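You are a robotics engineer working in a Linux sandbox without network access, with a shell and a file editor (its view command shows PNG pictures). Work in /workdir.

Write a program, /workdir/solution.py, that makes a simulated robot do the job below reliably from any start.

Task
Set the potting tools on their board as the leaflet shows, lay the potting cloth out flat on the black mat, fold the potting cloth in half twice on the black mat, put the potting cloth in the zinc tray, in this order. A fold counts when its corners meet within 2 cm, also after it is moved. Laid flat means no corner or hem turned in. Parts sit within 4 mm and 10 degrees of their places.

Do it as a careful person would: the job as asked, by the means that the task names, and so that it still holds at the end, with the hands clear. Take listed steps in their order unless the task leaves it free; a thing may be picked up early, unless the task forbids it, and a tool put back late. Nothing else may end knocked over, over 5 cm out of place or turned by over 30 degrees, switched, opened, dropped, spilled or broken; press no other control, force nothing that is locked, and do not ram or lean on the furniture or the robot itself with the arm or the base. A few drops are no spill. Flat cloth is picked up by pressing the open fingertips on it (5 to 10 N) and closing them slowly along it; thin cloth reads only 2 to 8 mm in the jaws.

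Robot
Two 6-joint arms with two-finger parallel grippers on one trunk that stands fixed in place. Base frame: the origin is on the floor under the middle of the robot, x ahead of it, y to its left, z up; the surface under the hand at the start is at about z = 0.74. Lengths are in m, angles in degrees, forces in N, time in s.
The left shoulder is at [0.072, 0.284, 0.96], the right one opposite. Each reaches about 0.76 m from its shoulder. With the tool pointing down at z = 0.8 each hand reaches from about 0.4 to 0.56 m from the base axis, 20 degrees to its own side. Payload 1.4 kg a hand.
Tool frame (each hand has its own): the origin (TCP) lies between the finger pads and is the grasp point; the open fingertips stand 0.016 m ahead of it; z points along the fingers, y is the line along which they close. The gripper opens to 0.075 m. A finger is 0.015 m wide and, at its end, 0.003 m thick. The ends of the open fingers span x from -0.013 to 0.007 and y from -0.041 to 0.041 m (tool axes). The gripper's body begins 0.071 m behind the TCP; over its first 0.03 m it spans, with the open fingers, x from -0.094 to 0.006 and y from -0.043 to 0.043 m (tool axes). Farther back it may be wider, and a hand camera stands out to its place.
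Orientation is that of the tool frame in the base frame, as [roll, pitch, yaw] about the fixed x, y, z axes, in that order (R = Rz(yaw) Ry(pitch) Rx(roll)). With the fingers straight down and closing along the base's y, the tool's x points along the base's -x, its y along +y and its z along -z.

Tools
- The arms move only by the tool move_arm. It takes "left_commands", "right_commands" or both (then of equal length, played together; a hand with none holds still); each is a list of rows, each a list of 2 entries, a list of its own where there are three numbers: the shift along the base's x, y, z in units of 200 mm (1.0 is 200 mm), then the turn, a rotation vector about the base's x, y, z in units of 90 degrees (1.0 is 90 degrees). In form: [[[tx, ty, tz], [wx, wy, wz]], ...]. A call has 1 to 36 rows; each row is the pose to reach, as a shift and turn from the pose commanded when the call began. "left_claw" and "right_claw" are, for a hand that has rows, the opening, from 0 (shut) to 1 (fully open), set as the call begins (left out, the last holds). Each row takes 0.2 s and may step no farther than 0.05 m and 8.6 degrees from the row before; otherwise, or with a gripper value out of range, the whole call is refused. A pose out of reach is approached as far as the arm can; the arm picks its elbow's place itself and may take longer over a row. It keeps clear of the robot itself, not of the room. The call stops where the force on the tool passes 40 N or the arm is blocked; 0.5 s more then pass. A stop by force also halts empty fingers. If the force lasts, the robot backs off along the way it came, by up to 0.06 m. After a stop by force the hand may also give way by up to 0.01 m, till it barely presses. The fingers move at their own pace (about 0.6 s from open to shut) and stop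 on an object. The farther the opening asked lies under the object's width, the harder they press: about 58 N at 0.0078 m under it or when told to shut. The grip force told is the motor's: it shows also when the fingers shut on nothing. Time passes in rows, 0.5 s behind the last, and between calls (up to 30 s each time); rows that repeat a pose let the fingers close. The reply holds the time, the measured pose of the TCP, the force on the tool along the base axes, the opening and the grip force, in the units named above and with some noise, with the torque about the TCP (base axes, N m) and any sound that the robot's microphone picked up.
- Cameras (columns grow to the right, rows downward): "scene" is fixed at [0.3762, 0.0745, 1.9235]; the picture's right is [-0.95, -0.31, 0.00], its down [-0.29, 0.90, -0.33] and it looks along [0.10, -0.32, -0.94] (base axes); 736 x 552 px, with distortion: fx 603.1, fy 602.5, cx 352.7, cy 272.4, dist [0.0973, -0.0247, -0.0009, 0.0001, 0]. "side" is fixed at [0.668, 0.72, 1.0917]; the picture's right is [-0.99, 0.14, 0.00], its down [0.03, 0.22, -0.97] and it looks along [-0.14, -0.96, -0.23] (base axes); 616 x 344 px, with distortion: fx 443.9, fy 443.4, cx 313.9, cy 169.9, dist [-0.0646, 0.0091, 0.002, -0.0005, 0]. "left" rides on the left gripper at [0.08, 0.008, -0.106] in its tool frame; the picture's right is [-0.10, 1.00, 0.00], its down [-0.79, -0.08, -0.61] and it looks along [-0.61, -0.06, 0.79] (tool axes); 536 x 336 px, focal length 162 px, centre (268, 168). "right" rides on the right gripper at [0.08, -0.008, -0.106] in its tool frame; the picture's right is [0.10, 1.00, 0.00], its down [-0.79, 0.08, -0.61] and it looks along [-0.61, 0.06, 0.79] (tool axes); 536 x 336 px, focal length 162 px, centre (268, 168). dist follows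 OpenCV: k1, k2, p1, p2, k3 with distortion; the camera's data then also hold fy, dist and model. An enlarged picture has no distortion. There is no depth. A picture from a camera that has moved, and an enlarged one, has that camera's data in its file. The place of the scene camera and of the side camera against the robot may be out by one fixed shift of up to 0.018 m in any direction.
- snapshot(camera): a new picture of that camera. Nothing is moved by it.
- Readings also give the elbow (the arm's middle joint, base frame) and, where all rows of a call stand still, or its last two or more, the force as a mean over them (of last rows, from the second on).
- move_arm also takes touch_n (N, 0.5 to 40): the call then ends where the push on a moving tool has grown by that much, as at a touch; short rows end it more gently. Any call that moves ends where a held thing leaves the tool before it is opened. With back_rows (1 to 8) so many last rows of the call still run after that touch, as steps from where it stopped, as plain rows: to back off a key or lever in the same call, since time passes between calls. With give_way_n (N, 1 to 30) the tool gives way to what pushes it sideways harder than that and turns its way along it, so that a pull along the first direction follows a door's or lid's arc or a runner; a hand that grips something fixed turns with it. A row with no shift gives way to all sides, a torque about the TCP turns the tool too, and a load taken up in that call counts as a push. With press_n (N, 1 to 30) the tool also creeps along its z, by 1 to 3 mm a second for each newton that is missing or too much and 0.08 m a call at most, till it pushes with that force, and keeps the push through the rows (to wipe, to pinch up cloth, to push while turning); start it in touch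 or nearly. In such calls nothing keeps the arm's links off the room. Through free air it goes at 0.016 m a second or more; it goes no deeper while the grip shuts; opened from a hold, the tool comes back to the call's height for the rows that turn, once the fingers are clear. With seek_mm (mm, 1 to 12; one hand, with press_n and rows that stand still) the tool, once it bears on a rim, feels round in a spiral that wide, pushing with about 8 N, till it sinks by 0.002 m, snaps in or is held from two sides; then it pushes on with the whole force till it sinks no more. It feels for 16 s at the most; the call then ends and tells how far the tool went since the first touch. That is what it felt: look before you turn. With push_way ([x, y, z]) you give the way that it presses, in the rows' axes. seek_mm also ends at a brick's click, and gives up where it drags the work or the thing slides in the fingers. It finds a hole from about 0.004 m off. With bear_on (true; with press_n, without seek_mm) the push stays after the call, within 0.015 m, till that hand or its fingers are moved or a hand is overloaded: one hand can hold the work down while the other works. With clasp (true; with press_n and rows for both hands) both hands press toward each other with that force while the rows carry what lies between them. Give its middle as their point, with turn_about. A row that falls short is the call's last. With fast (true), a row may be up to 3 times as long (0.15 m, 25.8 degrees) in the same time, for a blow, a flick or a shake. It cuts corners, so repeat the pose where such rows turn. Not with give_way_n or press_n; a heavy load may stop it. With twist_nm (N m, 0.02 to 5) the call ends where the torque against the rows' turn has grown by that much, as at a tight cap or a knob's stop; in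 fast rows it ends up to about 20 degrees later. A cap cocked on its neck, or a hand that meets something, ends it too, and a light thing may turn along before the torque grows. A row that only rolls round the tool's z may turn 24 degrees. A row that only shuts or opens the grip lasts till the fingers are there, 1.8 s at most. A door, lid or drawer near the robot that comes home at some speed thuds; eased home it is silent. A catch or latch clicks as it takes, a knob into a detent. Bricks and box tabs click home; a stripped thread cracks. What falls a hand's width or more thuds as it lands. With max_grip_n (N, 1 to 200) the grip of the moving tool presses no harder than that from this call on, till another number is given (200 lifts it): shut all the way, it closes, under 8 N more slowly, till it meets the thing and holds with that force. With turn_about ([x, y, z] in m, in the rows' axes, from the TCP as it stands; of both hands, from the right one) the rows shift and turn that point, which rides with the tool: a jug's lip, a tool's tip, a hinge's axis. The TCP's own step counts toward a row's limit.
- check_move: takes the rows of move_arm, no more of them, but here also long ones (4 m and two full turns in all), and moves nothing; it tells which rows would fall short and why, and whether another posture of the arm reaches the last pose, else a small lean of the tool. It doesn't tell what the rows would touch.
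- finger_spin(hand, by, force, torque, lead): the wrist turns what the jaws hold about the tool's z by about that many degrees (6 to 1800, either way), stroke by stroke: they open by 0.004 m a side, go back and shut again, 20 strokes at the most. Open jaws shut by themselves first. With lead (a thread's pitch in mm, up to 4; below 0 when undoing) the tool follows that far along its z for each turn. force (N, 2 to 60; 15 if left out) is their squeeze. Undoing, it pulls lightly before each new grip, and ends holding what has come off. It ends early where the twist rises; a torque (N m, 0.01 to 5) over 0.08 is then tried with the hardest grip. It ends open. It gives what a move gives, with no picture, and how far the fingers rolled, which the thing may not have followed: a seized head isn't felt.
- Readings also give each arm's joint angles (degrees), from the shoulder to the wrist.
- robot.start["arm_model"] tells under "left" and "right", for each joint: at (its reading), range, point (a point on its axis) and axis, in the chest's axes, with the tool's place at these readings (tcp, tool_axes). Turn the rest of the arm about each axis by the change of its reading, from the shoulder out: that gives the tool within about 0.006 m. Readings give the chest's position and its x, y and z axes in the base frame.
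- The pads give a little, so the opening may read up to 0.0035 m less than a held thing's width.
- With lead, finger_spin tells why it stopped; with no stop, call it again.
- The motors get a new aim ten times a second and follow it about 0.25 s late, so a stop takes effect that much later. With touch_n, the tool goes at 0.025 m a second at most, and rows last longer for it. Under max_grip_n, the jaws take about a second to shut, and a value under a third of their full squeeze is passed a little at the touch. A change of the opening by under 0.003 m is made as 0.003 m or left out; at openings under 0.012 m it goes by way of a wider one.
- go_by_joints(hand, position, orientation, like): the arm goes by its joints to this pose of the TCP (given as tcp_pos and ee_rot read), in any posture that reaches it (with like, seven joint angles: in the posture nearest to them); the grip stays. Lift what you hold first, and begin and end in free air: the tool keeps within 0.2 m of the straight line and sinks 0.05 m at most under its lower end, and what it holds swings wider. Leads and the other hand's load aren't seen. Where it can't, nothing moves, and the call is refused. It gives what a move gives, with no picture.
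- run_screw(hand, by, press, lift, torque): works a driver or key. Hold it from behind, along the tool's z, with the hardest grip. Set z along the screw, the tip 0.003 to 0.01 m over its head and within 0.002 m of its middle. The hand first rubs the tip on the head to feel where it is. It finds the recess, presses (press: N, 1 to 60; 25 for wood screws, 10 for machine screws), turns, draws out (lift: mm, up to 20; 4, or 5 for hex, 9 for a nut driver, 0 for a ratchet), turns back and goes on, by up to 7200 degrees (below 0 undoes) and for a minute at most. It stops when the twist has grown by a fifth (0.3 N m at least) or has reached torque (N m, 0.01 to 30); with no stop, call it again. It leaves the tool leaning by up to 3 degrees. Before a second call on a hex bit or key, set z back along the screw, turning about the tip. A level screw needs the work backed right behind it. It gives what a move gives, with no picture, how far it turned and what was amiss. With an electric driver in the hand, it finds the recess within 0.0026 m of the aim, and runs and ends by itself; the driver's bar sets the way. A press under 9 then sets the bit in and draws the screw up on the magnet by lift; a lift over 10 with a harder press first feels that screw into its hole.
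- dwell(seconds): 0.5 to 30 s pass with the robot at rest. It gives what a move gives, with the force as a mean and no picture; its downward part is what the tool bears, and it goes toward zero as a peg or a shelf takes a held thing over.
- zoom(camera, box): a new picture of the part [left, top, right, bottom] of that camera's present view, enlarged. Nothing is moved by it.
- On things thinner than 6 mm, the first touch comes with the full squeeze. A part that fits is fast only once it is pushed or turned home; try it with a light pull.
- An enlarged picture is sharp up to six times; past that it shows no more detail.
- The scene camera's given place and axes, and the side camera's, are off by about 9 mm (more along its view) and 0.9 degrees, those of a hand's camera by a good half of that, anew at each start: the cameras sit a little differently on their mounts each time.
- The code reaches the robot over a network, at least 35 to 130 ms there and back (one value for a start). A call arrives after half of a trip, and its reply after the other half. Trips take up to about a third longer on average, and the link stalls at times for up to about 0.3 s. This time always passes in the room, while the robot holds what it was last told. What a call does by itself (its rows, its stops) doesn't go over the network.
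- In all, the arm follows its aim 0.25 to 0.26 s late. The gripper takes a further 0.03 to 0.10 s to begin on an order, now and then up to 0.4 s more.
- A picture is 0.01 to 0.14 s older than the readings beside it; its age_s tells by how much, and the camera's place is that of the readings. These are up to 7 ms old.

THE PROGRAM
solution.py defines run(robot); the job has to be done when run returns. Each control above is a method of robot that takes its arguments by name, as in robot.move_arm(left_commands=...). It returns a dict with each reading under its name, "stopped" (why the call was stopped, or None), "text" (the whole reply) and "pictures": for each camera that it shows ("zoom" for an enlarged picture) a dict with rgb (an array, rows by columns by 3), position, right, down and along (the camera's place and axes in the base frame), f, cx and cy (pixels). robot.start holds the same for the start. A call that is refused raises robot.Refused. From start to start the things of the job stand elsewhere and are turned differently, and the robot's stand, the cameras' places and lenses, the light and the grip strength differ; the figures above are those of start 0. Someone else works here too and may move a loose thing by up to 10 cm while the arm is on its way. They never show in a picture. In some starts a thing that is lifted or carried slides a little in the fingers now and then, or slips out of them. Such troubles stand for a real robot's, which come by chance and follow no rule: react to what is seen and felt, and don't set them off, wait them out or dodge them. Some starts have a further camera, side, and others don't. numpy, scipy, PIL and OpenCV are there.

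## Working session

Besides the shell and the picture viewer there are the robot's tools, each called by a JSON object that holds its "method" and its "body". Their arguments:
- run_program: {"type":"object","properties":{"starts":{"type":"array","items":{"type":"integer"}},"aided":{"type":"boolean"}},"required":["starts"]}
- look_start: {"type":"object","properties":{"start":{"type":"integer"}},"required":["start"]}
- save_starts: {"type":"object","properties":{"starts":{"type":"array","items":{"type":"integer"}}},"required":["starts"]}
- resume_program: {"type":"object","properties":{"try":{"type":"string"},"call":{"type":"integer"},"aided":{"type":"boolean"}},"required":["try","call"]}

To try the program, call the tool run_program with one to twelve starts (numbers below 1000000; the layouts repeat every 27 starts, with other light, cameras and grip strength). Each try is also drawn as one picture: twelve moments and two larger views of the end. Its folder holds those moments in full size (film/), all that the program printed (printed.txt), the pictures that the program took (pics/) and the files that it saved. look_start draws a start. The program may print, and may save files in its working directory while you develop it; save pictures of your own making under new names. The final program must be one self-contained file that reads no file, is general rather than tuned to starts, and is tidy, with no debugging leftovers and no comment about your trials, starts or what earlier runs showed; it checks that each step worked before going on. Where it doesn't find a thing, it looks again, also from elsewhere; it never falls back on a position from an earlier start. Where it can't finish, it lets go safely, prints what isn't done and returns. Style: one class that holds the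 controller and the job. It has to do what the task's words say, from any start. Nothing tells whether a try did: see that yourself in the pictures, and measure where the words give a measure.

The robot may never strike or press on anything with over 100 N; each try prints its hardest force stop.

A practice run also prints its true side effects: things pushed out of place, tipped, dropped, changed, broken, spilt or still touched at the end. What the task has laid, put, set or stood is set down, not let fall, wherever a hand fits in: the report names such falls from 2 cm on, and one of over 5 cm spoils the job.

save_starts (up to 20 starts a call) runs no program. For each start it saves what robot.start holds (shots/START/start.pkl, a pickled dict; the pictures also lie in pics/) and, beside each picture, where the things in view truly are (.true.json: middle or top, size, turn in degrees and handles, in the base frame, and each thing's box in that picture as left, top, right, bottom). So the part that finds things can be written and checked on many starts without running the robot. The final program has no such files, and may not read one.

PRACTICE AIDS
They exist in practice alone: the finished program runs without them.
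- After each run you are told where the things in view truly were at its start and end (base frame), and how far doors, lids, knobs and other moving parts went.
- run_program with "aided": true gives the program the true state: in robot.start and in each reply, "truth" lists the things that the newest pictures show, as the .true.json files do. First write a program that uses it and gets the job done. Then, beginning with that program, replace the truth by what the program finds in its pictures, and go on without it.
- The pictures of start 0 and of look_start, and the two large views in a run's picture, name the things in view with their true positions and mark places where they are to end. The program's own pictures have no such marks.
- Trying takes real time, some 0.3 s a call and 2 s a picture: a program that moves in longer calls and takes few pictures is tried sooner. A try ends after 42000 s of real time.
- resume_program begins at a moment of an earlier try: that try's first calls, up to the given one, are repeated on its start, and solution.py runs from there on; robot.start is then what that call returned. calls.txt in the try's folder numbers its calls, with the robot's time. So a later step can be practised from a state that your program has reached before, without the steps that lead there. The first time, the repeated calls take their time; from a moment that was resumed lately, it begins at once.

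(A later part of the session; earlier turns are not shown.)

View /workdir/start0/pics/000_scene.png

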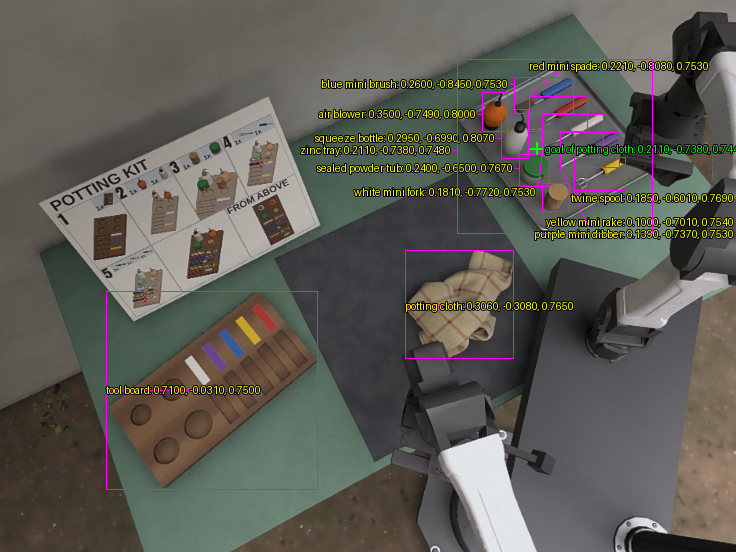

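```bash
cd /workdir && sed -n 1,150p src/f_items.py; grep -n "def hand_axes" -A8 src/*.py; grep -n "def tip_poses" -A8 src/*.py; grep -n "^FINGER\b\|^FINGER =" -A2 src/*.py
```

```text
# ---------------------------------------------------------------- the potting tools

def lathed(profile, sides=32):
    """Corner points of a body turned about z; the profile lists heights and radii in mm."""
    angles = (np.arange(sides) + 0.5) * 2 * math.pi / sides
    return np.array([[r * math.cos(a), r * math.sin(a), z] for z, r in profile for a in angles]) / 1000


def lying(points):
    return points[:, [2, 0, 1]]


def flat_head(outline, thick):
    """Corner points of a tool's head from half of its outline, in mm."""
    return np.array([[x, s * y, z * thick / 2] for x, y in outline for s in (1, -1) for z in (1, -1)]) / 1000


def wires(*lines):
    """Convex pieces of wire along polylines, in mm."""
    return [np.vstack([box_corners(p, 1.1) for p in ends]) / 1000 for line in lines for ends in zip(line, line[1:])]


def stands(T):
    return T[2, 2] > 0.5


def spout_turned(cam, T):
    """A bottle's pose turned to where its spout shows as a dark line; in doubt it keeps its heading or the opposite one."""
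    angles = np.radians(np.arange(0, 360, 3))
    turns = np.array([slid(T, [0, 0, a]) for a in angles])
    middle = project(cam, placed(turns, np.linspace(SPOUT[:6].mean(0), SPOUT[6:].mean(0), 8)[2:] - BOTTLE_GRIP * UP))
    across = np.diff(middle[:, [0, -1]], axis=1)[..., ::-1] * [1, -1]
    across *= 0.0042 * cam.f[0] / norm(apply(T, SPOUT[0] - BOTTLE_GRIP * UP) - cam.T[:3, 3]) / (np.linalg.norm(across, axis=2, keepdims=True) + 1e-9)
    line, *sides = (np.log(sample(cam.image, middle + s * across).mean(2) + 8) for s in (0, 1, -1))
    scores = ndimage.gaussian_filter1d(np.clip(np.minimum(*sides) - line, 0, 0.8).mean(1), 1.5, mode="wrap")
    return turns[(scores + np.exp(-(np.sin(angles) / 0.1) ** 2) * (0.17 + 0.03 * np.cos(angles))).argmax()]


def head_turned(cam, T):
    """A tool's pose turned end for end if its shaft shows at the other end of the handle."""
    def streaks(P):
        strip = apply(P, box_grid((0.051, 0), (0.008, 0.012), 0.001)).reshape(17, -1, 3)
        return np.abs(np.diff(np.log(sample(cam.image, project(cam, strip)).mean((0, 2)) + 8))).sum()

    return max(T, slid(T, [0, 0, math.pi]), key=streaks)


def kit_item(name, seat, parts, **traits):
    """A thing made of convex (colour, points) parts; the first is the one by which it is found."""
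    item = NS(name=name, seat=pose(p=seat), parts=[NS(colour=c, points=p) for c, p in parts], solids=[], **traits)
    points = []
    for part in item.parts:
        low, high = part.points.min(0), part.points.max(0)
        half = (high - low) / 2
        radius = half[:2].min() * item.upright
        item.solids.append(solid(pose(p=low + half), half - [radius, radius, 0], radius))
        lattice = np.array(list(itertools.product(*(np.linspace(a, b, math.ceil((b - a) / 0.02) + 1) for a, b in zip(low, high)))))
        points.append(lattice - np.maximum(distance_to(item.solids[-1], lattice), 0)[:, None]
                      * np.array([unit((p - low - half) * [1, 1, 0]) for p in lattice]))
    item.bulk = np.concatenate(points)
    return item


def upright(name, step, well, parts, grip_height, width, force, pointed=lambda cam, T: T):
    """A round thing; its frame lies on its axis, at the height where it is gripped."""
    grasps = [pose(R, 0.003 * R[:, 0]) for yaw in np.radians(np.arange(0, 360, 15))
              for R in (hand_axes(yaw, lean) for lean in np.radians([-26, -14, 0, 12, 24, 33, 42, 52]))]
    raising = [pose(TOPPLED.T @ hand_axes(math.pi * (lean > 0), lean)) for lean in np.radians([-33, -29, -25, 34, 38, 42, 46])]
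    parts = [(colour, points - grip_height * UP) for colour, points in parts]
    return kit_item(name, [*well, grip_height - WELL_DEPTH], parts, step=step, upright=True, rest=grip_height, width=width, force=force,
                    opening=width + 0.014, sway=0.17, grasps=np.array(grasps), raising=np.array(raising), tilts=np.eye(4)[None], pointed=pointed)


def hand_tool(name, step, head, blade, eighths=(0, 1, -1, 2), head_colour="grey+black"):
    """A tool with an eight-sided handle; its frame lies in the middle of that, with x toward its head.

    Its blade shows by which of these eighths of a turn it lies rolled over."""
    tag = name.split()[0]
    grasps = [pose(R, [0.008, 0, -GRIP_DEPTH + abs(R[2, 0]) * 0.006] - R @ FINGERTIP) for yaw in (0, math.pi)
              for R in (hand_axes(yaw, lean) for lean in np.radians(np.arange(-24, 41, 8)))]
    parts = [("pale" if tag == "white" else tag, lying(lathed([(-39, 7), (-36, 9.74), (36, 9.74), (39, 7)], 8)))]
    parts += [(head_colour, head[0])] + [(None, points) for points in head[1:]]
    tilts = [pose(turn([a, 0, 0]), 0.011 * abs(a) * UP) for a in np.radians([0, -7, 7, -13, 13, -18, 18])]
    return kit_item(name, [SLOT_X, TAGS[tag] + 0.001, 0.009 - SLOT_DEPTH], parts, step=step, upright=False, rest=0.009, width=0.018, force=25,
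                    opening=0.029, sway=0.42, grasps=np.array(grasps), tilts=np.array(tilts), pointed=head_turned,
                    blade=NS(parts=[NS(colour=head_colour, points=points) for points in blade]), eighths=eighths)


def shaft(end):
    return lying(lathed([(41, 1.9), (end, 1.9)], 8))


WELL_DEPTH, SLOT_DEPTH = 0.012, 0.006
BOTTLE_GRIP, GRIP_DEPTH = 0.061, 0.004
TOPPLED, NEARLY_RAISED = turn([0, math.pi / 2, 0]), pose(turn([0, 0.19, 0]), 0.003 * UP)
BRISTLES = flat_head([(62, 8), (99, 11), (102, 0)], 5)
SPOUT = np.vstack([lying(lathed([(1, 2)], 6)) + [0, 0, 0.1145], lying(lathed([(19, 1.8)], 6)) + [0, 0, 0.1235]])
# The number after each name is its step on the leaflet.
KIT = [
    upright("air blower", 2, (0.041, 0.136), [
        ("orange", lathed([(13, 17), (18, 20.3), (23, 22.5), (30, 24.2), (39, 24.6), (48, 24.0), (55, 21.5), (73, 7.3)])),
        ("black", lathed([(0, 17.5), (13, 17.5)])), ("black", lathed([(73, 7.3), (82, 3)], 12)),
        ("black", lathed([(82, 3), (111, 1.7)], 8))], 0.046, 0.049, 10),
    upright("squeeze bottle", 2, (-0.043, 0.136), [
        ("grey", lathed([(0, 19.5), (2.5, 21), (64, 21), (80, 11)])), ("black", lathed([(80, 11), (91, 11), (97, 3)], 16)),
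        ("black", lathed([(97, 2), (112, 2)], 6)), ("black", SPOUT)], BOTTLE_GRIP, 0.042, 10, spout_turned),
    upright("twine spool", 3, (0.041, 0.066), [
        ("tan", lathed([(45, 19), (50, 19)])), ("tan", lathed([(5, 17.7), (45, 17.7)])), ("tan", lathed([(0, 19), (5, 19)]))],
        0.036, 0.036, 16),
    upright("powder tub", 3, (-0.043, 0.066), [
        ("green", lathed([(36.3, 25), (46, 25), (47, 24)])), ("green+grey", lathed([(0, 23), (2, 23.8), (36.3, 24.2)]))],
        0.036, 0.05, 14),
    hand_tool("white fork", 4, [shaft(72), flat_head([(72, 7), (107, 7)], 2)], [flat_head([(71, 2), (76, 7), (106, 6.3)], 2)]),
    hand_tool("purple dibber", 4, [shaft(90), shaft(103)], [], (0,)),
    hand_tool("blue brush", 5, [BRISTLES, flat_head([(39, 8), (62, 8)], 6)], [BRISTLES], head_colour="wood+tan"),
    hand_tool("yellow rake", 5, [shaft(74), flat_head([(74, 13), (104, 13)], 18) + [0, 0, 0.003]],
              wires(*([(76, 0, 0), (87, y, 0), (100, y, 0), (104, y, 10)] for y in (-10, 0, 10))), (0, 1, -1, 2, -2, 3, -3, 4)),
    hand_tool("red spade", 5, [shaft(59), flat_head([(60, 11), (106, 11)], 3)], [flat_head([(61, 11), (93, 11), (107, 2.5)], 2)]),
]


def convex_outline(cam, T, part):
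    """The part's corner points that make its outline in this camera, in order, and their pixels."""
    pixels = project(cam, apply(T, part.points)).astype(np.float32)
    hull = cv2.convexHull(pixels, returnPoints=False)[:, 0]
    return part.points[hull], pixels[hull]


def silhouette(cam, T, item, step=0.0025):
    """The stretches of an item's coloured parts' outlines that its other parts leave in view."""
    eye = apply(inverse(T), cam.T[:3, 3])
    outlines = [convex_outline(cam, T, part) for part in item.parts]
    edges = []
    for part, (corners, _) in zip(item.parts, outlines):
        if part.colour is None:
            continue
        sides = np.roll(corners, -1, 0) - corners
        lengths = np.linalg.norm(np.cross(sides, unit(corners[0] - eye)), axis=1) + 1e-9
        at = np.arange(step / 2, lengths.sum(), step)
        k = np.searchsorted(lengths.cumsum(), at)
        points = corners[k] + sides[k] * (1 - (lengths.cumsum()[k] - at) / lengths[k])[:, None]
        tangents, normals = sides[k] / np.linalg.norm(sides[k], axis=1)[:, None], np.cross(sides[k], points - eye)
        normals /= (np.linalg.norm(normals, axis=1) * np.sign(((points - part.points.mean(0)) * normals).sum(1)))[:, None]
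        beside, shown = project(cam, apply(T, points + 0.0008 * normals)), np.ones(len(points), bool)
        for other, (_, hull) in zip(item.parts, outlines):
            in_front = norm(other.points.mean(0) - eye) < norm(part.points.mean(0) - eye)
            if other is not part and (in_front or (other.colour or "-")[:5] == part.colour[:5]):
                shown &= [cv2.pointPolygonTest(hull, tuple(u), False) < 0 for u in beside.tolist()]
src/a_geom.py:90:def hand_axes(yaw, lean=0.0, toward=None):
src/a_geom.py-91-    """Tool axes with the fingers down and the gripper's back facing yaw, then leaning their tips toward a heading."""
src/a_geom.py-92-    R = turn([0, 0, yaw]) @ np.diag([-1.0, 1.0, -1.0])
src/a_geom.py-93-    toward = yaw if toward is None else toward
src/a_geom.py-94-    return turn(lean * np.array([math.sin(toward), -math.cos(toward), 0.0])) @ R
src/a_geom.py-95-
src/a_geom.py-96-
src/a_geom.py-97-# ---------------------------------------------------------------- arm kinematics
src/a_geom.py-98-
src/d_space.py:76:def tip_poses(R, points):
src/d_space.py-77-    """Tool poses with these axes that put the fingertips at the points."""
src/d_space.py-78-    T = np.tile(np.eye(4), (len(R), 1, 1))
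src/d_space.py-79-    T[:, :3, :3], T[:, :3, 3] = R, points - R @ FINGERTIP
src/d_space.py-80-    return T
src/d_space.py-81-
src/d_space.py-82-
src/d_space.py-83-def waypoints(corners, spacing):
src/d_space.py-84-    """The polylines of one or two hands (hands x corners x 3) cut up in step, and each cut's place among the corners."""
src/c_body.py:11:FINGER = ((0.016, -0.005, 0.003), (0.008, -0.012, 0.005), (0.0, -0.018, 0.008), (-0.009, -0.028, 0.011),
src/c_body.py-12-          (-0.019, -0.042, 0.015), (-0.03, -0.066, 0.018), (-0.047, -0.096, 0.024))
src/c_body.py-13-
```

```bash
cd /workdir && cat exp/q3.py
```

```text
L=HALF_SIDE
C=[(-.24,.2),(-.22,.18),(-.14,.15),(-.105,.129),(-.065,.094),(-.02,.035),(0,.008)]
V=[('drag',[(C,.03),([(.04,.008)],.03),([(.08,.008)],.03)]),
 ('jerk',[(C,.03),([(.08,.008)],.1)]),
 ('fast',[(C[:1],.03),([(-.1,.16),(0,.08),(.06,.012)],.14)]),
 ('fast2',[(C[:1],.03),([(-.12,.12),(-.02,.03),(0.0,.008)],.14)]),
 ('nodrag',[([(-.17,.2),(-.17,.165),(-.14,.15),(-.1,.11),(-.025,.03),(0,.008)],.03)]),
 ('closedlow',[([(s,z+dz/2,0,dz) for (s,z),dz in zip(C,(.1,.1,.1,.09,.08,.05,0))],.03)]),
 ('openlow',[([(s,z+dz/2,0,-dz) for (s,z),dz in zip(C,(.1,.1,.1,.09,.08,.05,0))],.03)]),
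 ('wiggle',[([(s,z,w) for (s,z),w in zip(C,(0,0,.03,-.03,.03,-.03,0))],.03)]),
 ('pump',[(C[:5],.03),([(-.06,.13),(-.05,.09),(-.04,.13),(-.03,.09),(-.02,.13),(-.01,.09)],.04),([(.04,.035),(.06,.008)],.03)]),
 ('toclosed',[([(s,z,-(s+.1)*.6) for (s,z) in C],.03)]),
 ('toopen',[([(s,z,(s+.1)*.6) for (s,z) in C],.03)]),
 ('taut',[([(s,z,0,0,.015) for (s,z) in C],.03)]),
 ('slack',[([(s,z,0,0,e) for (s,z),e in zip(C,(-.02,-.02,-.02,-.02,-.02,-.01,0))],.03)]),
 ]
def run(robot):
    j=restore(robot)
    guarded(body,j);times(j)
def body(j):
    v,st=j.arrange_strip(j.closed);p=j.second_folds(v,st)[0];g=p.grip;poses=g.poses
    def rel(tag):
        j.robot.snapshot(camera='left');C=true_corners(j)+np.r_[offset(j),0];m=(j.tip('left')+j.tip('right'))/2
        log('  ',tag,'s %d z %d'%((m[:2]-end)@p.way*1e3,(m[2]-MAT_Z)*1e3),[[int((c-m)[:2]@p.way*1e3),int((c-m)[:2]@g.u*1e3),int((c[2]-.742)*1e3)] for c in C[[0,3,2,1]]],'MAX %d'%max(misfit(j).values()))
    end=p.middle+p.way*(HALF_SIDE/2-RIDGE)
    for h,T in poses.items(): j.travel(h,shifted(T,.06*UP),FOLD_GAP,still=2)
    shifts={h:j.cloth_shift(h,v,apply(T,FINGERTIP)[:2]) for h,T in poses.items()}
    j.pinch({h:shifted(T,lift_to(shifts[h],0.)) for h,T in poses.items()},FOLD_GAP,.012,.003);rel('pinched')
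    def go(route,step=.03):
        route=[(*r,0,0,0)[:5] for r in route]
        R={h:[np.r_[end+s*p.way+(w+SIDE[h]*(math.sqrt(g.reach**2-dz**2/4)+e))*g.u,MAT_Z+z+SIDE[h]*dz/2] for s,z,w,dz,e in route] for h in HANDS}
        plans,c=j.plan_routes({h:j.where(h) for h in HANDS},R,{h:[turn(math.asin(r[3]/2/g.reach)*np.cross(lift_to(g.u,0.),UP))@poses[h][:3,:3] for r in route] for h in HANDS},creased=True)
        if c>=50: return log('no plan',c)
        if step>.05:
            plans={h:[min(plans[h],key=lambda T:norm(apply(T,FINGERTIP)-x)) for x in R[h]] for h in HANDS};t=j.reading['clock']
            j.play({h:list(j.angles_for(h,np.array(plans[h]))[0]) for h in HANDS},fast=True);log('   took %.1f'%(j.reading['clock']-t))
        else: j.follow(plans,step,free=False)
    go([((g.middle-end)@p.way,.22,(g.middle-end)@g.u)])
    for name,parts in V:
        go([(-.1,.21)])
        for route,step in parts: go(route,step);rel(name)
    j.release_crease(HANDS);v=folded_view(j,'fold2')
```

```bash
cd /workdir && cp -r src tmp/src_ctx12 && cat > e13.py <<'E'
from ed import *
# ---- board pull
sub('src/d_space.py','STRAY, SHOVE_RUN, RIM_GAP = 0.041, 0.012, 0.034','STRAY, SHOVE_RUN, RIM_GAP = 0.041, 0.012, 0.034')
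sub('src/p_cloth.py','moves=(), height=MAT_Z):\n        """Tool poses that set both','moves=(), height=MAT_Z, ground="table"):\n        """Tool poses that set both')
sub('src/p_cloth.py','''slack, room = self.pose_quality(hand, T, gap, skip=("table", OTHER[hand]))
        for move in''','''slack, room = self.pose_quality(hand, T, gap, skip=("table", ground, OTHER[hand]))
        for move in''')
sub('src/m_room.py','''                best = NS(cost=float(cost.min()), hand=hand, pose=T[cost.argmin()], by=by)
''','''                best = NS(cost=float(cost.min()), hand=hand, pose=T[cost.argmin()], by=by, act=self.shove)
''')
sub('src/m_room.py','''    def plan_board_return(self):''','''    def tug(self, hand, T, by, width, lift):
        """Grips a rim or a rib of about this width at a tool pose, lifts it a little and draws it by a shift."""
        if not self.follow({hand: [T]}, 0.012, free=bool(lift)):
            self.settle(hand, T, 0.002, 2)
            self.work_jaws([hand], 0, 2, max_grip_n=45)
            log('   rim', self.gap(hand), np.round((self.where(hand) - T)[:3, 3] * 1e3, 1))  # DEV
            if 0.25 * width < self.gap(hand) < width + 0.004:
                start = self.where(hand)
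                if lift:
                    self.haul(hand, start, lift * UP)
                self.haul(hand, shifted(start, lift * UP), by)
                self.follow({hand: [shifted(self.where(hand), -lift * UP)]}, 0.005, free=False)
        self.work_jaws([hand], RIM_GAP)
        self.follow({hand: self.eased(hand, np.array([shifted(self.where(hand), z * UP) for z in (0.025, 0.07)]))}, 0.025, still=0)

    def plan_pull(self, by):
        """How a hand takes the empty board by the rib between its first two slots and draws it, slots first, by a shift."""
        point, plans = apply(self.board, RIB), []
        for hand in HANDS:
            T, cost = self.pinch_options(hand, point, heading(self.board[:, 1]), RIM_GAP, 0.0, [pose(p=by)], point[2], "board")
            plans.append(NS(cost=cost.min() + 50 * (unit(by) @ self.board[:3, 0] > -0.93), hand=hand, pose=T[cost.argmin()], by=by, act=self.pull))
        return min(plans, key=lambda plan: plan.cost)

    def pull(self, plan):
        hand, neighbour = plan.hand, KIT[4]
        self.travel(hand, self.hover_over(hand, plan.pose), RIM_GAP, still=0)
        self.follow({hand: [plan.pose @ STAND_OFF]}, 0.03, still=3)
        seat = self.look_at_seat(hand, neighbour)
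        log('   pull', hand, np.round(plan.by * 1e3), 'cost %.1f' % plan.cost, 'lean %.0f' % np.degrees(np.arccos(-plan.pose[2, 2])))  # DEV
        if seat is not None:
            self.tug(hand, seat @ inverse(self.board @ neighbour.seat) @ plan.pose, plan.by, RIB_WIDTH, 0.0)
        self.park()
        self.track_furniture(self.picture("scene"), ours=True)

    def plan_board_return(self):''')
between('src/m_room.py','    def plan_board_aside','    def drag_tray','''    def plan_board_aside(self):
        """The best move of the empty board off the mat and within reach: a short one, or one that can be undone when it is full."""
        board, poses, options = self.board, self.poses, []

        def out_of_reach(T):
            seats = np.array([(T @ item.seat)[:3, 3] for item in KIT])
            reach = np.linalg.norm((seats - SHOULDER["left"])[:, :2], axis=1) - [0.62 if item.upright else 0.65 for item in KIT]
            return max(*reach, 0.08 - distance_to(solid(pose(p=PLATFORM[0]), PLATFORM[1] + UP), seats).min(), 0)

        def unfit(T):
            return 30 * max(self.intrusion(T, BOARD_HALF) - 0.015, 0) + 100 * self.off_table(T, BOARD_HALF) + 60 * out_of_reach(T)

        ways = [(heading(self.table_frame()[:, 1]) + a, self.plan_shove) for a in np.radians(np.arange(-60, 61, 7.5))]
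        if out_of_reach(board) > 0.045:
            ways += [(heading(-board[:, 0]) + a, self.plan_pull) for a in (-0.2, 0.0, 0.2)]
        for (way, planner), length in itertools.product(ways, np.arange(0.018, 0.16, 0.0075)):
            by = length * np.r_[direction(way), 0]
            far = norm((shifted(board, by) - self.homes["board"])[:2, 3]) > STRAY
            if not far or self.intrusion(shifted(board, by), BOARD_HALF) > 0.008 or planner == self.plan_pull:
                options.append((unfit(shifted(board, by)) + 4 * length + 0.3 * far, far, by, planner))
        for _, far, by, planner in sorted((o for o in options if o[0] < unfit(board) - 0.2), key=lambda o: o[0]):
            plan = planner(by)
            if plan.cost < 50 and far:
                self.board = shifted(board, by + 0.01 * unit(by))
                self.poses = {item.name: self.board @ item.seat for item in KIT}
                plan.cost += 50 * (self.plan_board_return().cost > (49 if planner == self.plan_pull else 1.9))
                self.board, self.poses = board, poses
            if plan.cost < 50:
                return plan
        return None

    def clear_board(self):
        for _ in range(3):
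            plan = self.plan_board_aside()
            if plan is None:
                break
            plan.act(plan)

''')
between('src/m_room.py','''            if norm((find_tray(self.picture("scene"), self.tray)[0] - self.tray)[:2, 3]) < 0.02 and not''','''        self.park()
        self.track_furniture(self.picture("scene"), ours=True)

    def clear_tray''','''            if norm((find_tray(self.picture("scene"), self.tray)[0] - self.tray)[:2, 3]) < 0.02:
                self.tug(hand, T, by, 0.004, 0.008)
''')
sub('src/f_items.py','WELL_DEPTH, SLOT_DEPTH = 0.012, 0.006\n','WELL_DEPTH, SLOT_DEPTH = 0.012, 0.006\nRIB, RIB_WIDTH = np.array([SLOT_X - 0.015, -0.009, -SLOT_DEPTH - 0.001]), 0.02\n')
# ---- lay route for folds
sub('src/e_cloth_vision.py','TOW_GAP, TOW_BAR = 0.036, 0.13\n','''TOW_GAP, TOW_HEIGHT = 0.036, 0.035
# The way of the fingertips as they lay down cloth that hangs from a crease: how far from their last place, and how high.
FOLD_ROUTE = ((0.24, 0.2), (0.22, 0.18), (0.14, 0.15), (0.105, 0.129), (0.065, 0.094), (0.02, 0.035), (0.0, 0.007))
''')
between('src/q_fold.py','            lay = self.lay_route(place.middle','            tilts = ','''            lay = [lift_to(place.middle + place.way * (HALF_SIDE / 2 - RIDGE - back), MAT_Z + height + 0.003 * tilt) for back, height in FOLD_ROUTE]
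            route = np.array([lift_to(grip.middle, MAT_Z + HALF_SIDE + 0.032), *lay])
''')
E
python e13.py && timeout 550 python t57.py 0 25 21 | tail
```

```text
0 intr -1 -> -1  
     NONE | NONE | NONE | NONE | NONE | r11/4 R9/7 | r10/4 R5/4 | r6/4 R4/7 | r5/4 R2/4 3s
25 intr -4 -> -4  
     r7/4 L2/7 | r5/4 L3/7 | r3/4 L1/4 | r4/4 L2/9 | r5/4 L2/7 | r4/4 L2/7 | r8/4 L2/12 | r4/4 L2/7 | r5/4 L2/12 17s
21 intr 1 -> 1  
     r5/4 L1/7 | L2/4 | L2/7 | L3/9 | r6/4 L4/14 | r6/4 L4/12 | r7/4 L4/14 | L6/12 | r9/4 L6/12 12s
```

```bash
cd /workdir && cat > t62.py <<'E'
exec(open('t29.py').read().split("if __name__")[0]);VERB=False
j,t=setup(0);j.homes={'board':j.board,'tray':j.tray}
by=-.13*j.board[:3,0]
for x in (-.055,-.065,-.072):
  p=apply(j.board,[x,-.009,-.007]);print(x,[round(norm((p-SHOULDER[h])[:2]),3) for h in HANDS])
  for h in HANDS:
    L=np.arange(30,80,5);T=tip_poses(np.array([hand_axes(heading(j.board[:,0]),np.radians(l)) for l in L]),p)
    s,r=j.pose_quality(h,T,RIM_GAP,('table','board',OTHER[h]));b=hand_balls(RIM_GAP);b=b[b[:,2]<-.012]
    print(h,s.round(2),j.angles_for(h,pose(p=.05*UP)@T)[1].round(2),((placed(T,b[:,:3])[...,2]-b[:,3]).min(1)*1e3-BOARD_Z*1e3).round())
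for L in (.1,.13,.15): B=shifted(j.board,-L*j.board[:3,0]);print(L,j.off_table(B,BOARD_HALF),j.intrusion(B,BOARD_HALF))
E
python t62.py
```

```text
-0.055 [0.674, 0.665]
left [-0.6  -0.42 -0.26  0.3   0.55  0.72  0.84  0.88  0.86  0.73] [-0.65 -0.46 -0.29  0.24  0.53  0.72  0.86  0.96  0.98  0.81] [ 16.  14.  11.  -3. -17. -31. -45. -59. -73. -86.]
right [-0.91 -0.82 -0.73 -0.65 -0.57 -0.5  -0.43 -0.37 -0.3  -0.25] [-0.96 -0.87 -0.77 -0.68 -0.6  -0.52 -0.44 -0.36 -0.29 -0.22] [ 16.  14.  11.  -3. -17. -31. -45. -59. -73. -86.]
-0.065 [0.664, 0.66]
left [-0.52 -0.34  0.07  0.45  0.66  0.81  0.91  0.91  0.85  0.69] [-0.56 -0.38 -0.21  0.41  0.64  0.81  0.94  1.04  0.94  0.78] [ 16.  14.  11.  -3. -17. -31. -45. -59. -73. -86.]
right [-0.87 -0.78 -0.7  -0.62 -0.55 -0.48 -0.41 -0.35 -0.29 -0.23] [-0.93 -0.83 -0.74 -0.66 -0.57 -0.5  -0.42 -0.35 -0.27 -0.17] [ 16.  14.  11.  -3. -17. -31. -45. -59. -73. -86.]
-0.072 [0.657, 0.656]
left [-0.46 -0.29  0.26  0.54  0.73  0.87  0.94  0.93  0.82  0.66] [-0.51 -0.33  0.16  0.5   0.71  0.87  0.99  1.06  0.92  0.75] [ 16.  14.  11.  -3. -17. -31. -45. -59. -73. -86.]
right [-0.85 -0.76 -0.68 -0.6  -0.53 -0.46 -0.4  -0.34 -0.28 -0.22] [-0.9  -0.81 -0.72 -0.64 -0.56 -0.48 -0.41 -0.34 -0.26 -0.06] [ 16.  14.  11.  -3. -17. -31. -45. -59. -73. -86.]
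0.1 0.0 0.008447014228501581
0.13 0.0 0.015195545858817439
0.15 0.0 0.019694566945694825
```

```bash
cd /workdir && cat > e14.py <<'E'
from ed import *
sub('src/p_cloth.py',', height=MAT_Z, ground="table"):',', height=MAT_Z):')
sub('src/p_cloth.py','skip=("table", ground, OTHER[hand]))','skip=("table", OTHER[hand]))')
between('src/m_room.py','        point, plans = apply(self.board, RIB), []','        return min(plans, key=lambda plan: plan.cost)','''        T = tip_poses(np.array([hand_axes(heading(self.board[:, 0]), lean) for lean in np.radians(np.arange(20, 47, 2))]), apply(self.board, RIB))
        plans = []
        for hand in HANDS:
            slack, room = np.reshape(self.pose_quality(hand, np.concatenate([T, pose(p=by) @ T]), RIM_GAP, ("board", OTHER[hand])), (2, 2, -1)).min(1)
            cost = 1 + T[:, 2, 2] + 4 * np.maximum(0.3 - slack, 0) + 50 * ((slack < 0.04) | (room < 0.008))
            plans.append(NS(cost=float(cost.min()), hand=hand, pose=T[cost.argmin()], by=by, act=self.pull))
''')
sub('src/f_items.py','np.array([SLOT_X - 0.015, -0.009, -SLOT_DEPTH - 0.001])','np.array([SLOT_X - 0.024, -0.009, -0.004])')
# ---- looking from elsewhere
between('src/p_cloth.py','    def zoom_on','    def look_at_cloth','')
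sub('src/g_arms.py','''    def robot_mask(self, cam, name):''','''    def pixels_of(self, name, points):
        """Where points would show in a camera's whole picture, and that picture's size."""
        if name in HANDS:
            return project(NS(T=self.where(name) @ true_mount(name, self.errors[name]), **HAND_LENS), points), 2 * HAND_LENS["c"] + 1
        return project(moved_camera(self.scene, self.scene_pose), points), np.array(self.scene.rgb.shape[1::-1])

    def zoom_on(self, name, points):
        """An enlarged picture that holds these points."""
        pixels, size = self.pixels_of(name, np.reshape(points, (-1, 3)))
        return self.picture(name, [*np.clip(pixels.min(0), 0, size - 30), *np.clip(pixels.max(0), 30, size)])

    def lookouts(self):
        """Takes each hand in turn to places high over the table and yields it there, for a look from elsewhere."""
        for hand in HANDS:
            for q in self.calibration_poses(hand, 3):
                self.play({hand: self.way_to(hand, q)}, still=3, free=True)
                yield hand
            self.park()

    def robot_mask(self, cam, name):''')
sub('src/k_items.py','''    def search_area(self, middle):
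        """An enlarged scene picture round''','''    def search_area(self, middle, camera):
        """An enlarged picture round''')
sub('src/k_items.py','cam = self.zoom_on("scene", box_corners([*middle','cam = self.zoom_on(camera, box_corners([*middle')
sub('src/k_items.py','def locate(self, item, areas):','def locate(self, item, areas, camera="scene"):')
sub('src/k_items.py','self.search_area(middle[:2])','self.search_area(middle[:2], camera)')
sub('src/k_items.py','''            taken = [s for name, parts in self.item_solids()''','''            pixels, size = self.pixels_of(camera, tiles)
            tiles = tiles[(np.abs(pixels / size - 0.5) < 0.62).all(1)]
            taken = [s for name, parts in self.item_solids()''')
sub('src/k_items.py','''            tries[item.name] += 1
            self.bring_item(item)''','''            tries[item.name] += 1
            if item.name not in self.poses and tries[item.name] % 3 == 0:
                self.look_around(item)
            self.bring_item(item)''')
sub('src/k_items.py','''    def review(self, items=KIT):''','''    def look_around(self, item):
        """Seeks an item that the scene camera does not show with the cameras of the hands."""
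        for hand in self.lookouts():
            self.locate(item, {"found": set(self.poses)}, hand)
            if item.name in self.poses:
                break
        self.park()

    def review(self, items=KIT):''')
sub('src/k_items.py','''leaflet's steps; tells whether all of them are in their seats."""''','''leaflet's steps; tells whether the last look finds all of them at their seats."""''')
sub('src/k_items.py','''                return len(self.seated) == len(KIT)
''','''                return all(item.name in self.poses and norm((self.poses[item.name] - self.board @ item.seat)[:3, 3]) < 0.007 for item in KIT)
''')
between('src/p_cloth.py','''        for middle in (None, *apply(self.table_frame(), [[0, 0.4, 0]''','    def best_square','''        middles = apply(self.table_frame(), [[0, 0, 0], [0, 0.4, 0], [0, -0.4, 0]])[:, :2]
        for camera, middle in itertools.chain(zip(["scene"] * 3, [None, *middles[1:]]), zip(self.lookouts(), itertools.repeat(None))):
            view = self.look_at_cloth(camera, middle)
            if view is not None and view.share > 0.08:
                return view
        return None

''')
sub('src/p_cloth.py','''        middles = apply(self.table_frame(), [[0, 0, 0], [0, 0.4, 0], [0, -0.4, 0]])[:, :2]
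        for camera, middle in itertools.chain(zip(["scene"] * 3, [None, *middles[1:]]), zip(self.lookouts(), itertools.repeat(None))):''','''        looks = [("scene", middle) for middle in (None, *apply(self.table_frame(), [[0, 0.4, 0], [0, -0.4, 0]])[:, :2])]
        for camera, middle in itertools.chain(looks, ((hand, None) for hand in self.lookouts())):''')
sub('src/p_cloth.py','"""The cloth as the scene camera shows it with the arms out of the way, wherever it lies on the table; or None."""','"""The cloth, wherever it lies on the table, as the scene camera shows it or else a hand\'s; or None."""')
# ---- stages
sub('src/q_fold.py','''            elif flaw > 0.008 + 0.0004 * attempt:''','''            elif flaw > 0.008 + 0.0004 * attempt:''')
sub('src/q_fold.py','''            if flaw < 0.035 and (here.grip''','''            if attempt == 13 and flaw < 0.02:
                return view, strip
            if flaw < 0.035 and (here.grip''')
sub('src/q_fold.py','''    # ------------------------------------------------------------ taking the folded''','''    def fold_once(self):
        """Lays the cloth out flat and folds it in half; gives the way that the crease faces, or None."""
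        for _ in range(4):
            view = self.lay_flat()
            if view is None:
                break
            dev_stage(self, 'flat')  # DEV
            place = self.fold(view, self.first_folds(view))
            if place:
                return place.way
        return None

    def fold_again(self, closed):
        """Folds the strip, whose crease faces this way, in half; gives the ways that both creases face, or None."""
        dev_stage(self, 'fold1', closed)  # DEV
        for _ in range(3):
            view, strip = self.arrange_strip(closed) or (None, None)
            if strip is None:
                break
            dev_stage(self, 'strip', strip.facing)  # DEV
            closed, place = strip.facing, self.fold(view, self.second_folds(view, strip))
            if place:
                return closed, place.way
        return None

    # ------------------------------------------------------------ taking the folded''')
sub('src/q_fold.py','''    def plan_tow(self, point, along, by, height):''','''    def aim_packet(self, creases):
        """Turns the folded cloth until its closed corner points at the tray; gives its view and outline, or None if it is not folded."""
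        for attempt in range(5):
            view = self.cloth_in_sight()
            if view is None or not 0.19 < view.share < 0.32:
                return None
            packet = oblong(view, creases[1])
            packet.creases = across(packet.facing) * np.sign(across(packet.facing) @ creases[0]), packet.facing
            swing = wrap(heading(self.tray[:2, 3] - packet.middle) - heading(sum(packet.creases)))
            dev_packet(self, view, packet, swing)  # DEV
            if abs(swing) < 0.3 or attempt == 4:
                break
            swing = next((s for s in np.clip(swing, -1.4, 1.4) * np.array([1, 0.6, 0.3]) if self.draw_cloth(packet.middle, np.zeros(2), s, 0.06)), 0.0)
            creases = [direction(heading(way) + swing) for way in packet.creases]
        return view, packet

    def plan_tow(self, point, along, by):''')
sub('src/q_fold.py','''        route = [lift_to(point + 0.04 * unit(by), MAT_Z + height), lift_to(point + by - 0.03 * unit(by), MAT_Z + height), lift_to(point + by, TRAY_Z + 0.009)]''',
'''        route = [*lift_to([point + 0.04 * unit(by), point + by - 0.03 * unit(by)], MAT_Z + TOW_HEIGHT), lift_to(point + by, TRAY_Z + 0.009)]''')
between('src/q_fold.py','    def tow(self','        apex, along','''    def tow(self, view, packet, aside, wary):
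        """Takes the folded cloth this far from its closed corner and tows it into the tray; tells whether it was held."""
        k = int((packet.corners[1] - packet.corners[0]) @ packet.creases[0] > 0)
''')
sub('src/q_fold.py','by + 0.015 * unit(by), height)','by + 0.015 * unit(by))')
between('src/q_fold.py','''        hand = plan.hand
        self.travel(hand, shifted(plan.pose, 0.07 * UP), TOW_GAP''','        self.work_jaws([hand], 0, 2, max_grip_n=25)','''        hand = plan.hand
        self.travel(hand, shifted(plan.pose, 0.06 * UP), TOW_GAP, still=2)
        shift = self.cloth_shift(hand, view, point)
        if shift is None and wary:
            return False
        T = plan.pose if shift is None else shifted(plan.pose, lift_to(shift / 2, 0.0))
        for goal, step in ((shifted(T, 0.035 * UP), 0.02), (T, 0.012)):
            self.follow({hand: [goal]}, step)
            self.settle(hand, goal, 0.002, 2)
''')
sub('src/q_fold.py','''        dev_follow(self, plan.plans)  # DEV
''','''        self.follow(plan.plans, 0.025, free=False)
        dev_laid(self)  # DEV
''')
sub('src/q_fold.py','margin > 0.012 - 0.002 * attempt','margin > (0.026, 0.016, 0.008, 0.004)[attempt]')
s=open('/workdir/src/q_fold.py').read()+'''
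    def stow_cloth(self, creases):
        """Brings the folded cloth, whose creases face these ways, into the tray; tells whether it lies there and is still folded."""
        dev_stage(self, 'fold2', creases)  # DEV
        for attempt, aside in enumerate((0.03, 0.03, 0.045, 0.06, 0.03)):
            view, packet = self.aim_packet(creases) or (None, None)
            if packet is None:
                break
            creases, view = packet.creases, self.tow(view, packet, aside, attempt < 1) and self.settle_in_tray()
            if view:
                return 0.19 < view.share < 0.32
        return False
'''
open('/workdir/src/q_fold.py','w').write(s)
open('/workdir/src/r_job.py','w').write('''
    # ------------------------------------------------------------ the job

    def take_bearings(self):
        """Finds mat, board and tray and measures the arms against them; tells whether it found them."""
        self.park()
        if not any(self.survey() for _ in range(3)):
            return False
        self.calibrate()
        self.review()
        return True

    def fill_board(self):
        self.clear_board()
        return self.set_tools()

    def put_cloth_away(self):
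        """Lays the cloth out, folds it twice and puts it in the tray; it begins anew where a step has not worked."""
        self.clear_tray()
        dev_stage(self, 'items')  # DEV
        for _ in range(4):
            closed = self.fold_once()
            creases = None if closed is None else self.fold_again(closed)
            if creases is not None and self.stow_cloth(creases):
                return True
        return False

    def perform(self):
        """Takes the steps in their order until one fails; gives those that are not done."""
        steps = {"finding mat, board and tray": self.take_bearings, "setting the tools on their board": self.fill_board,
                 "laying out and folding the cloth and putting it in the tray": self.put_cloth_away}
        undone = list(itertools.dropwhile(lambda name: steps[name](), steps))
        if self.homes and not self.return_furniture():
            undone.append("putting board and tray back in their places")
        self.park()
        return undone
''')
sub('src/g_arms.py','''        mat, board = find_mat(cam)[0], find_board(cam)[0]
''','''        mat, board = find_mat(cam)[0], find_board(cam)[0]
        if mat is None or board is None:
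            return False
''')
sub('src/g_arms.py','''        self.tray = find_tray(moved_camera(cam, self.scene_pose))[0]
        return fit
''','''        self.tray = find_tray(moved_camera(cam, self.scene_pose))[0]
        log('survey %.2f' % fit.share)  # DEV
        return self.tray is not None and fit.share > 0.3
''')
sub('src/g_arms.py','''fits that camera's pose to them."""''','''fits that camera's pose to them; tells whether it could."""''')
sub('src/g_arms.py','''        self.sightings = sightings  # DEV
        return misses
''','''        log('calib %.1f' % misses.max())  # DEV
''')
E
python e14.py && timeout 550 python t57.py 0 | tail; grep -n "def find_mat" -A14 src/b_vision.py; grep -n "def find_tray" -A8 src/b_vision.py;grep -n "def best_pose\|def find_pattern\|def search" -A16 src/b_vision.py; grep -n "^HAND_LENS" src/*.py; cat t53.py
```

```text
0 intr -1 [left  by [-13.    8.1] cost 0.3] -> 2 back [11.5 -5.8] cost 1.1 
     r5/4 L2/7 | r3/4 L1/7 | r5/4 L3/4 | r4/4 L1/4 | r6/4 L3/7 | r4/4 L2/4 | r6/4 L2/4 | R2/4 | R3/4 10s
237:def find_mat(cam):
238-    places = box_grid((0.45, 0.0), (0.24, 0.51), 0.03, MAT_Z)
239-    return best_match(cam, MAT_PATTERN, level_poses(places, np.radians(np.arange(0, 90, 7.5))), 0.03, 0.13)
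240-
241-
242-def find_board(cam, filled=()):
243-    """The board is sought with one of its tags, or of the handles in its filled slots, on that one's colour."""
244-    marks = [(colour, x) for colour in ("blue", "purple", "red", "white") for x in (TAG_X, SLOT_X)[:1 + (colour in filled)]]
245-    poses = np.concatenate([level_poses(places_of_colour(cam, colour, BOARD_Z, 0.01, "wood" * (colour == "white")), np.radians(np.arange(0, 360, 6)))
246-                            @ pose(p=[-x, -TAGS[colour], 0]) for colour, x in marks])
247-    pattern = BOARD_PATTERN + [(box_grid((SLOT_X, TAGS[colour]), (0.024, 0), 0.016, 0.008), colour, 0.16) for colour in filled]
248-    return best_match(cam, pattern, poses, 0.012, 0.1, 12) if len(poses) else (None, 0.0)
249-
250-
251-def find_tray(cam, known=None):
251:def find_tray(cam, known=None):
252-    """The tray's pose and score; of its two like headings, the one nearer to a known pose's."""
253-    places = box_grid(*(((0.45, 0.0), (0.39, 0.9)) if known is None else (known[:2, 3], (0.16, 0.16))), 0.02, TRAY_Z + 0.008)
254-    yaws = np.radians(np.arange(-90, 90, 9)) + (0 if known is None else heading(known[:, 0]))
255-    T, score = best_match(cam, TRAY_PATTERN, level_poses(places, yaws), 0.02, 0.16, 12)
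256-    return shifted(T, [0, 0, -0.008]), score
src/c_body.py:22:HAND_LENS = {"f": np.array([162.0, 162.0]), "c": np.array([267.5, 167.5]), "dist": np.zeros(5)}
# mock smoke test of the fold stages with a rigid strip model
exec(open('mock.py').read());import traceback,pickle
src=open('exp/plib.py').read();exec(src[src.index('def rot('):src.index('def stage_end')])
for n in ('dev_smooth','dev_round','dev_near','dev_laid','dev_ridge','sidepic','checkpoint','keepv','pairs','dev_tray'): globals()[n]=lambda *a:0
def dev_place(j,p):
    log('   fold: grip %d mid %s way %d %s'%(np.degrees(heading(p.grip.u)),p.middle-j.mat[:2,3],np.degrees(heading(p.way)),np.round(p.parts,1)))
    j.next=rc(p.middle,p.way,(.094,p.grip.reach+.014))
def dev_laid(j): j.C=j.next
def dev_follow(j,p): j.follow(p,.03);j.C=j.C+j.tray[:2,3]-j.C.mean(0)
R=pickle.load(open("tmp/rooms.pkl","rb"))
def rc(mid,u,half): return np.array([mid+a*half[0]*u+b*half[1]*across(u) for a,b in((1,1),(-1,1),(-1,-1),(1,-1))])
def see(j):
    G=plan_points(j.C.mean(0),.3);m=cv2.fillPoly(np.zeros(G.shape[:2],np.uint8),[np.round((j.C-G[0,0])*1e3).astype(np.int32)],1)>0
    t=np.zeros(m.shape+(3,),np.float32);t[m]=(.2,-.2,5);return cloth_view(G[0,0],t,np.zeros(m.shape,bool))
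def folded_view(j,*a): j.park();return see(j)
L=log
def log(*a):
    if not str(a[0]).startswith(('   pinch','   tow grip')): print(*[str(x)[:130] for x in a])
for i in map(int,sys.argv[1:]):
    j,_=mock_job(i);vars(j).update(R[i]);j.park();j.cloth_shift=lambda *a:np.zeros(2);j.robot.check_move=lambda **k:{'text':''};print('LAYOUT',i)
    j.cloth_in_sight=lambda:folded_view(j);j.look_at_cloth=lambda *a:see(j);j.track_furniture=lambda *a:0;j.picture=lambda *a:0;j.robot.n=0
    def stroke(hand,T,by,gap,swing=0):
        p=apply(T,FINGERTIP)[:2];j.C=p+by+(j.C-p)@turn(swing*UP)[:2,:2].T;print('   stroke',hand,np.round(by*1e3),round(np.degrees(swing)))
    j.stroke=stroke
    j.C=j.best_square(apply(j.table_frame(),box_corners([0,0,0],[.188,.188,0])[[0,2,6,4]][::-1])[:,:2])
    stage_folds(j,see(j))
```

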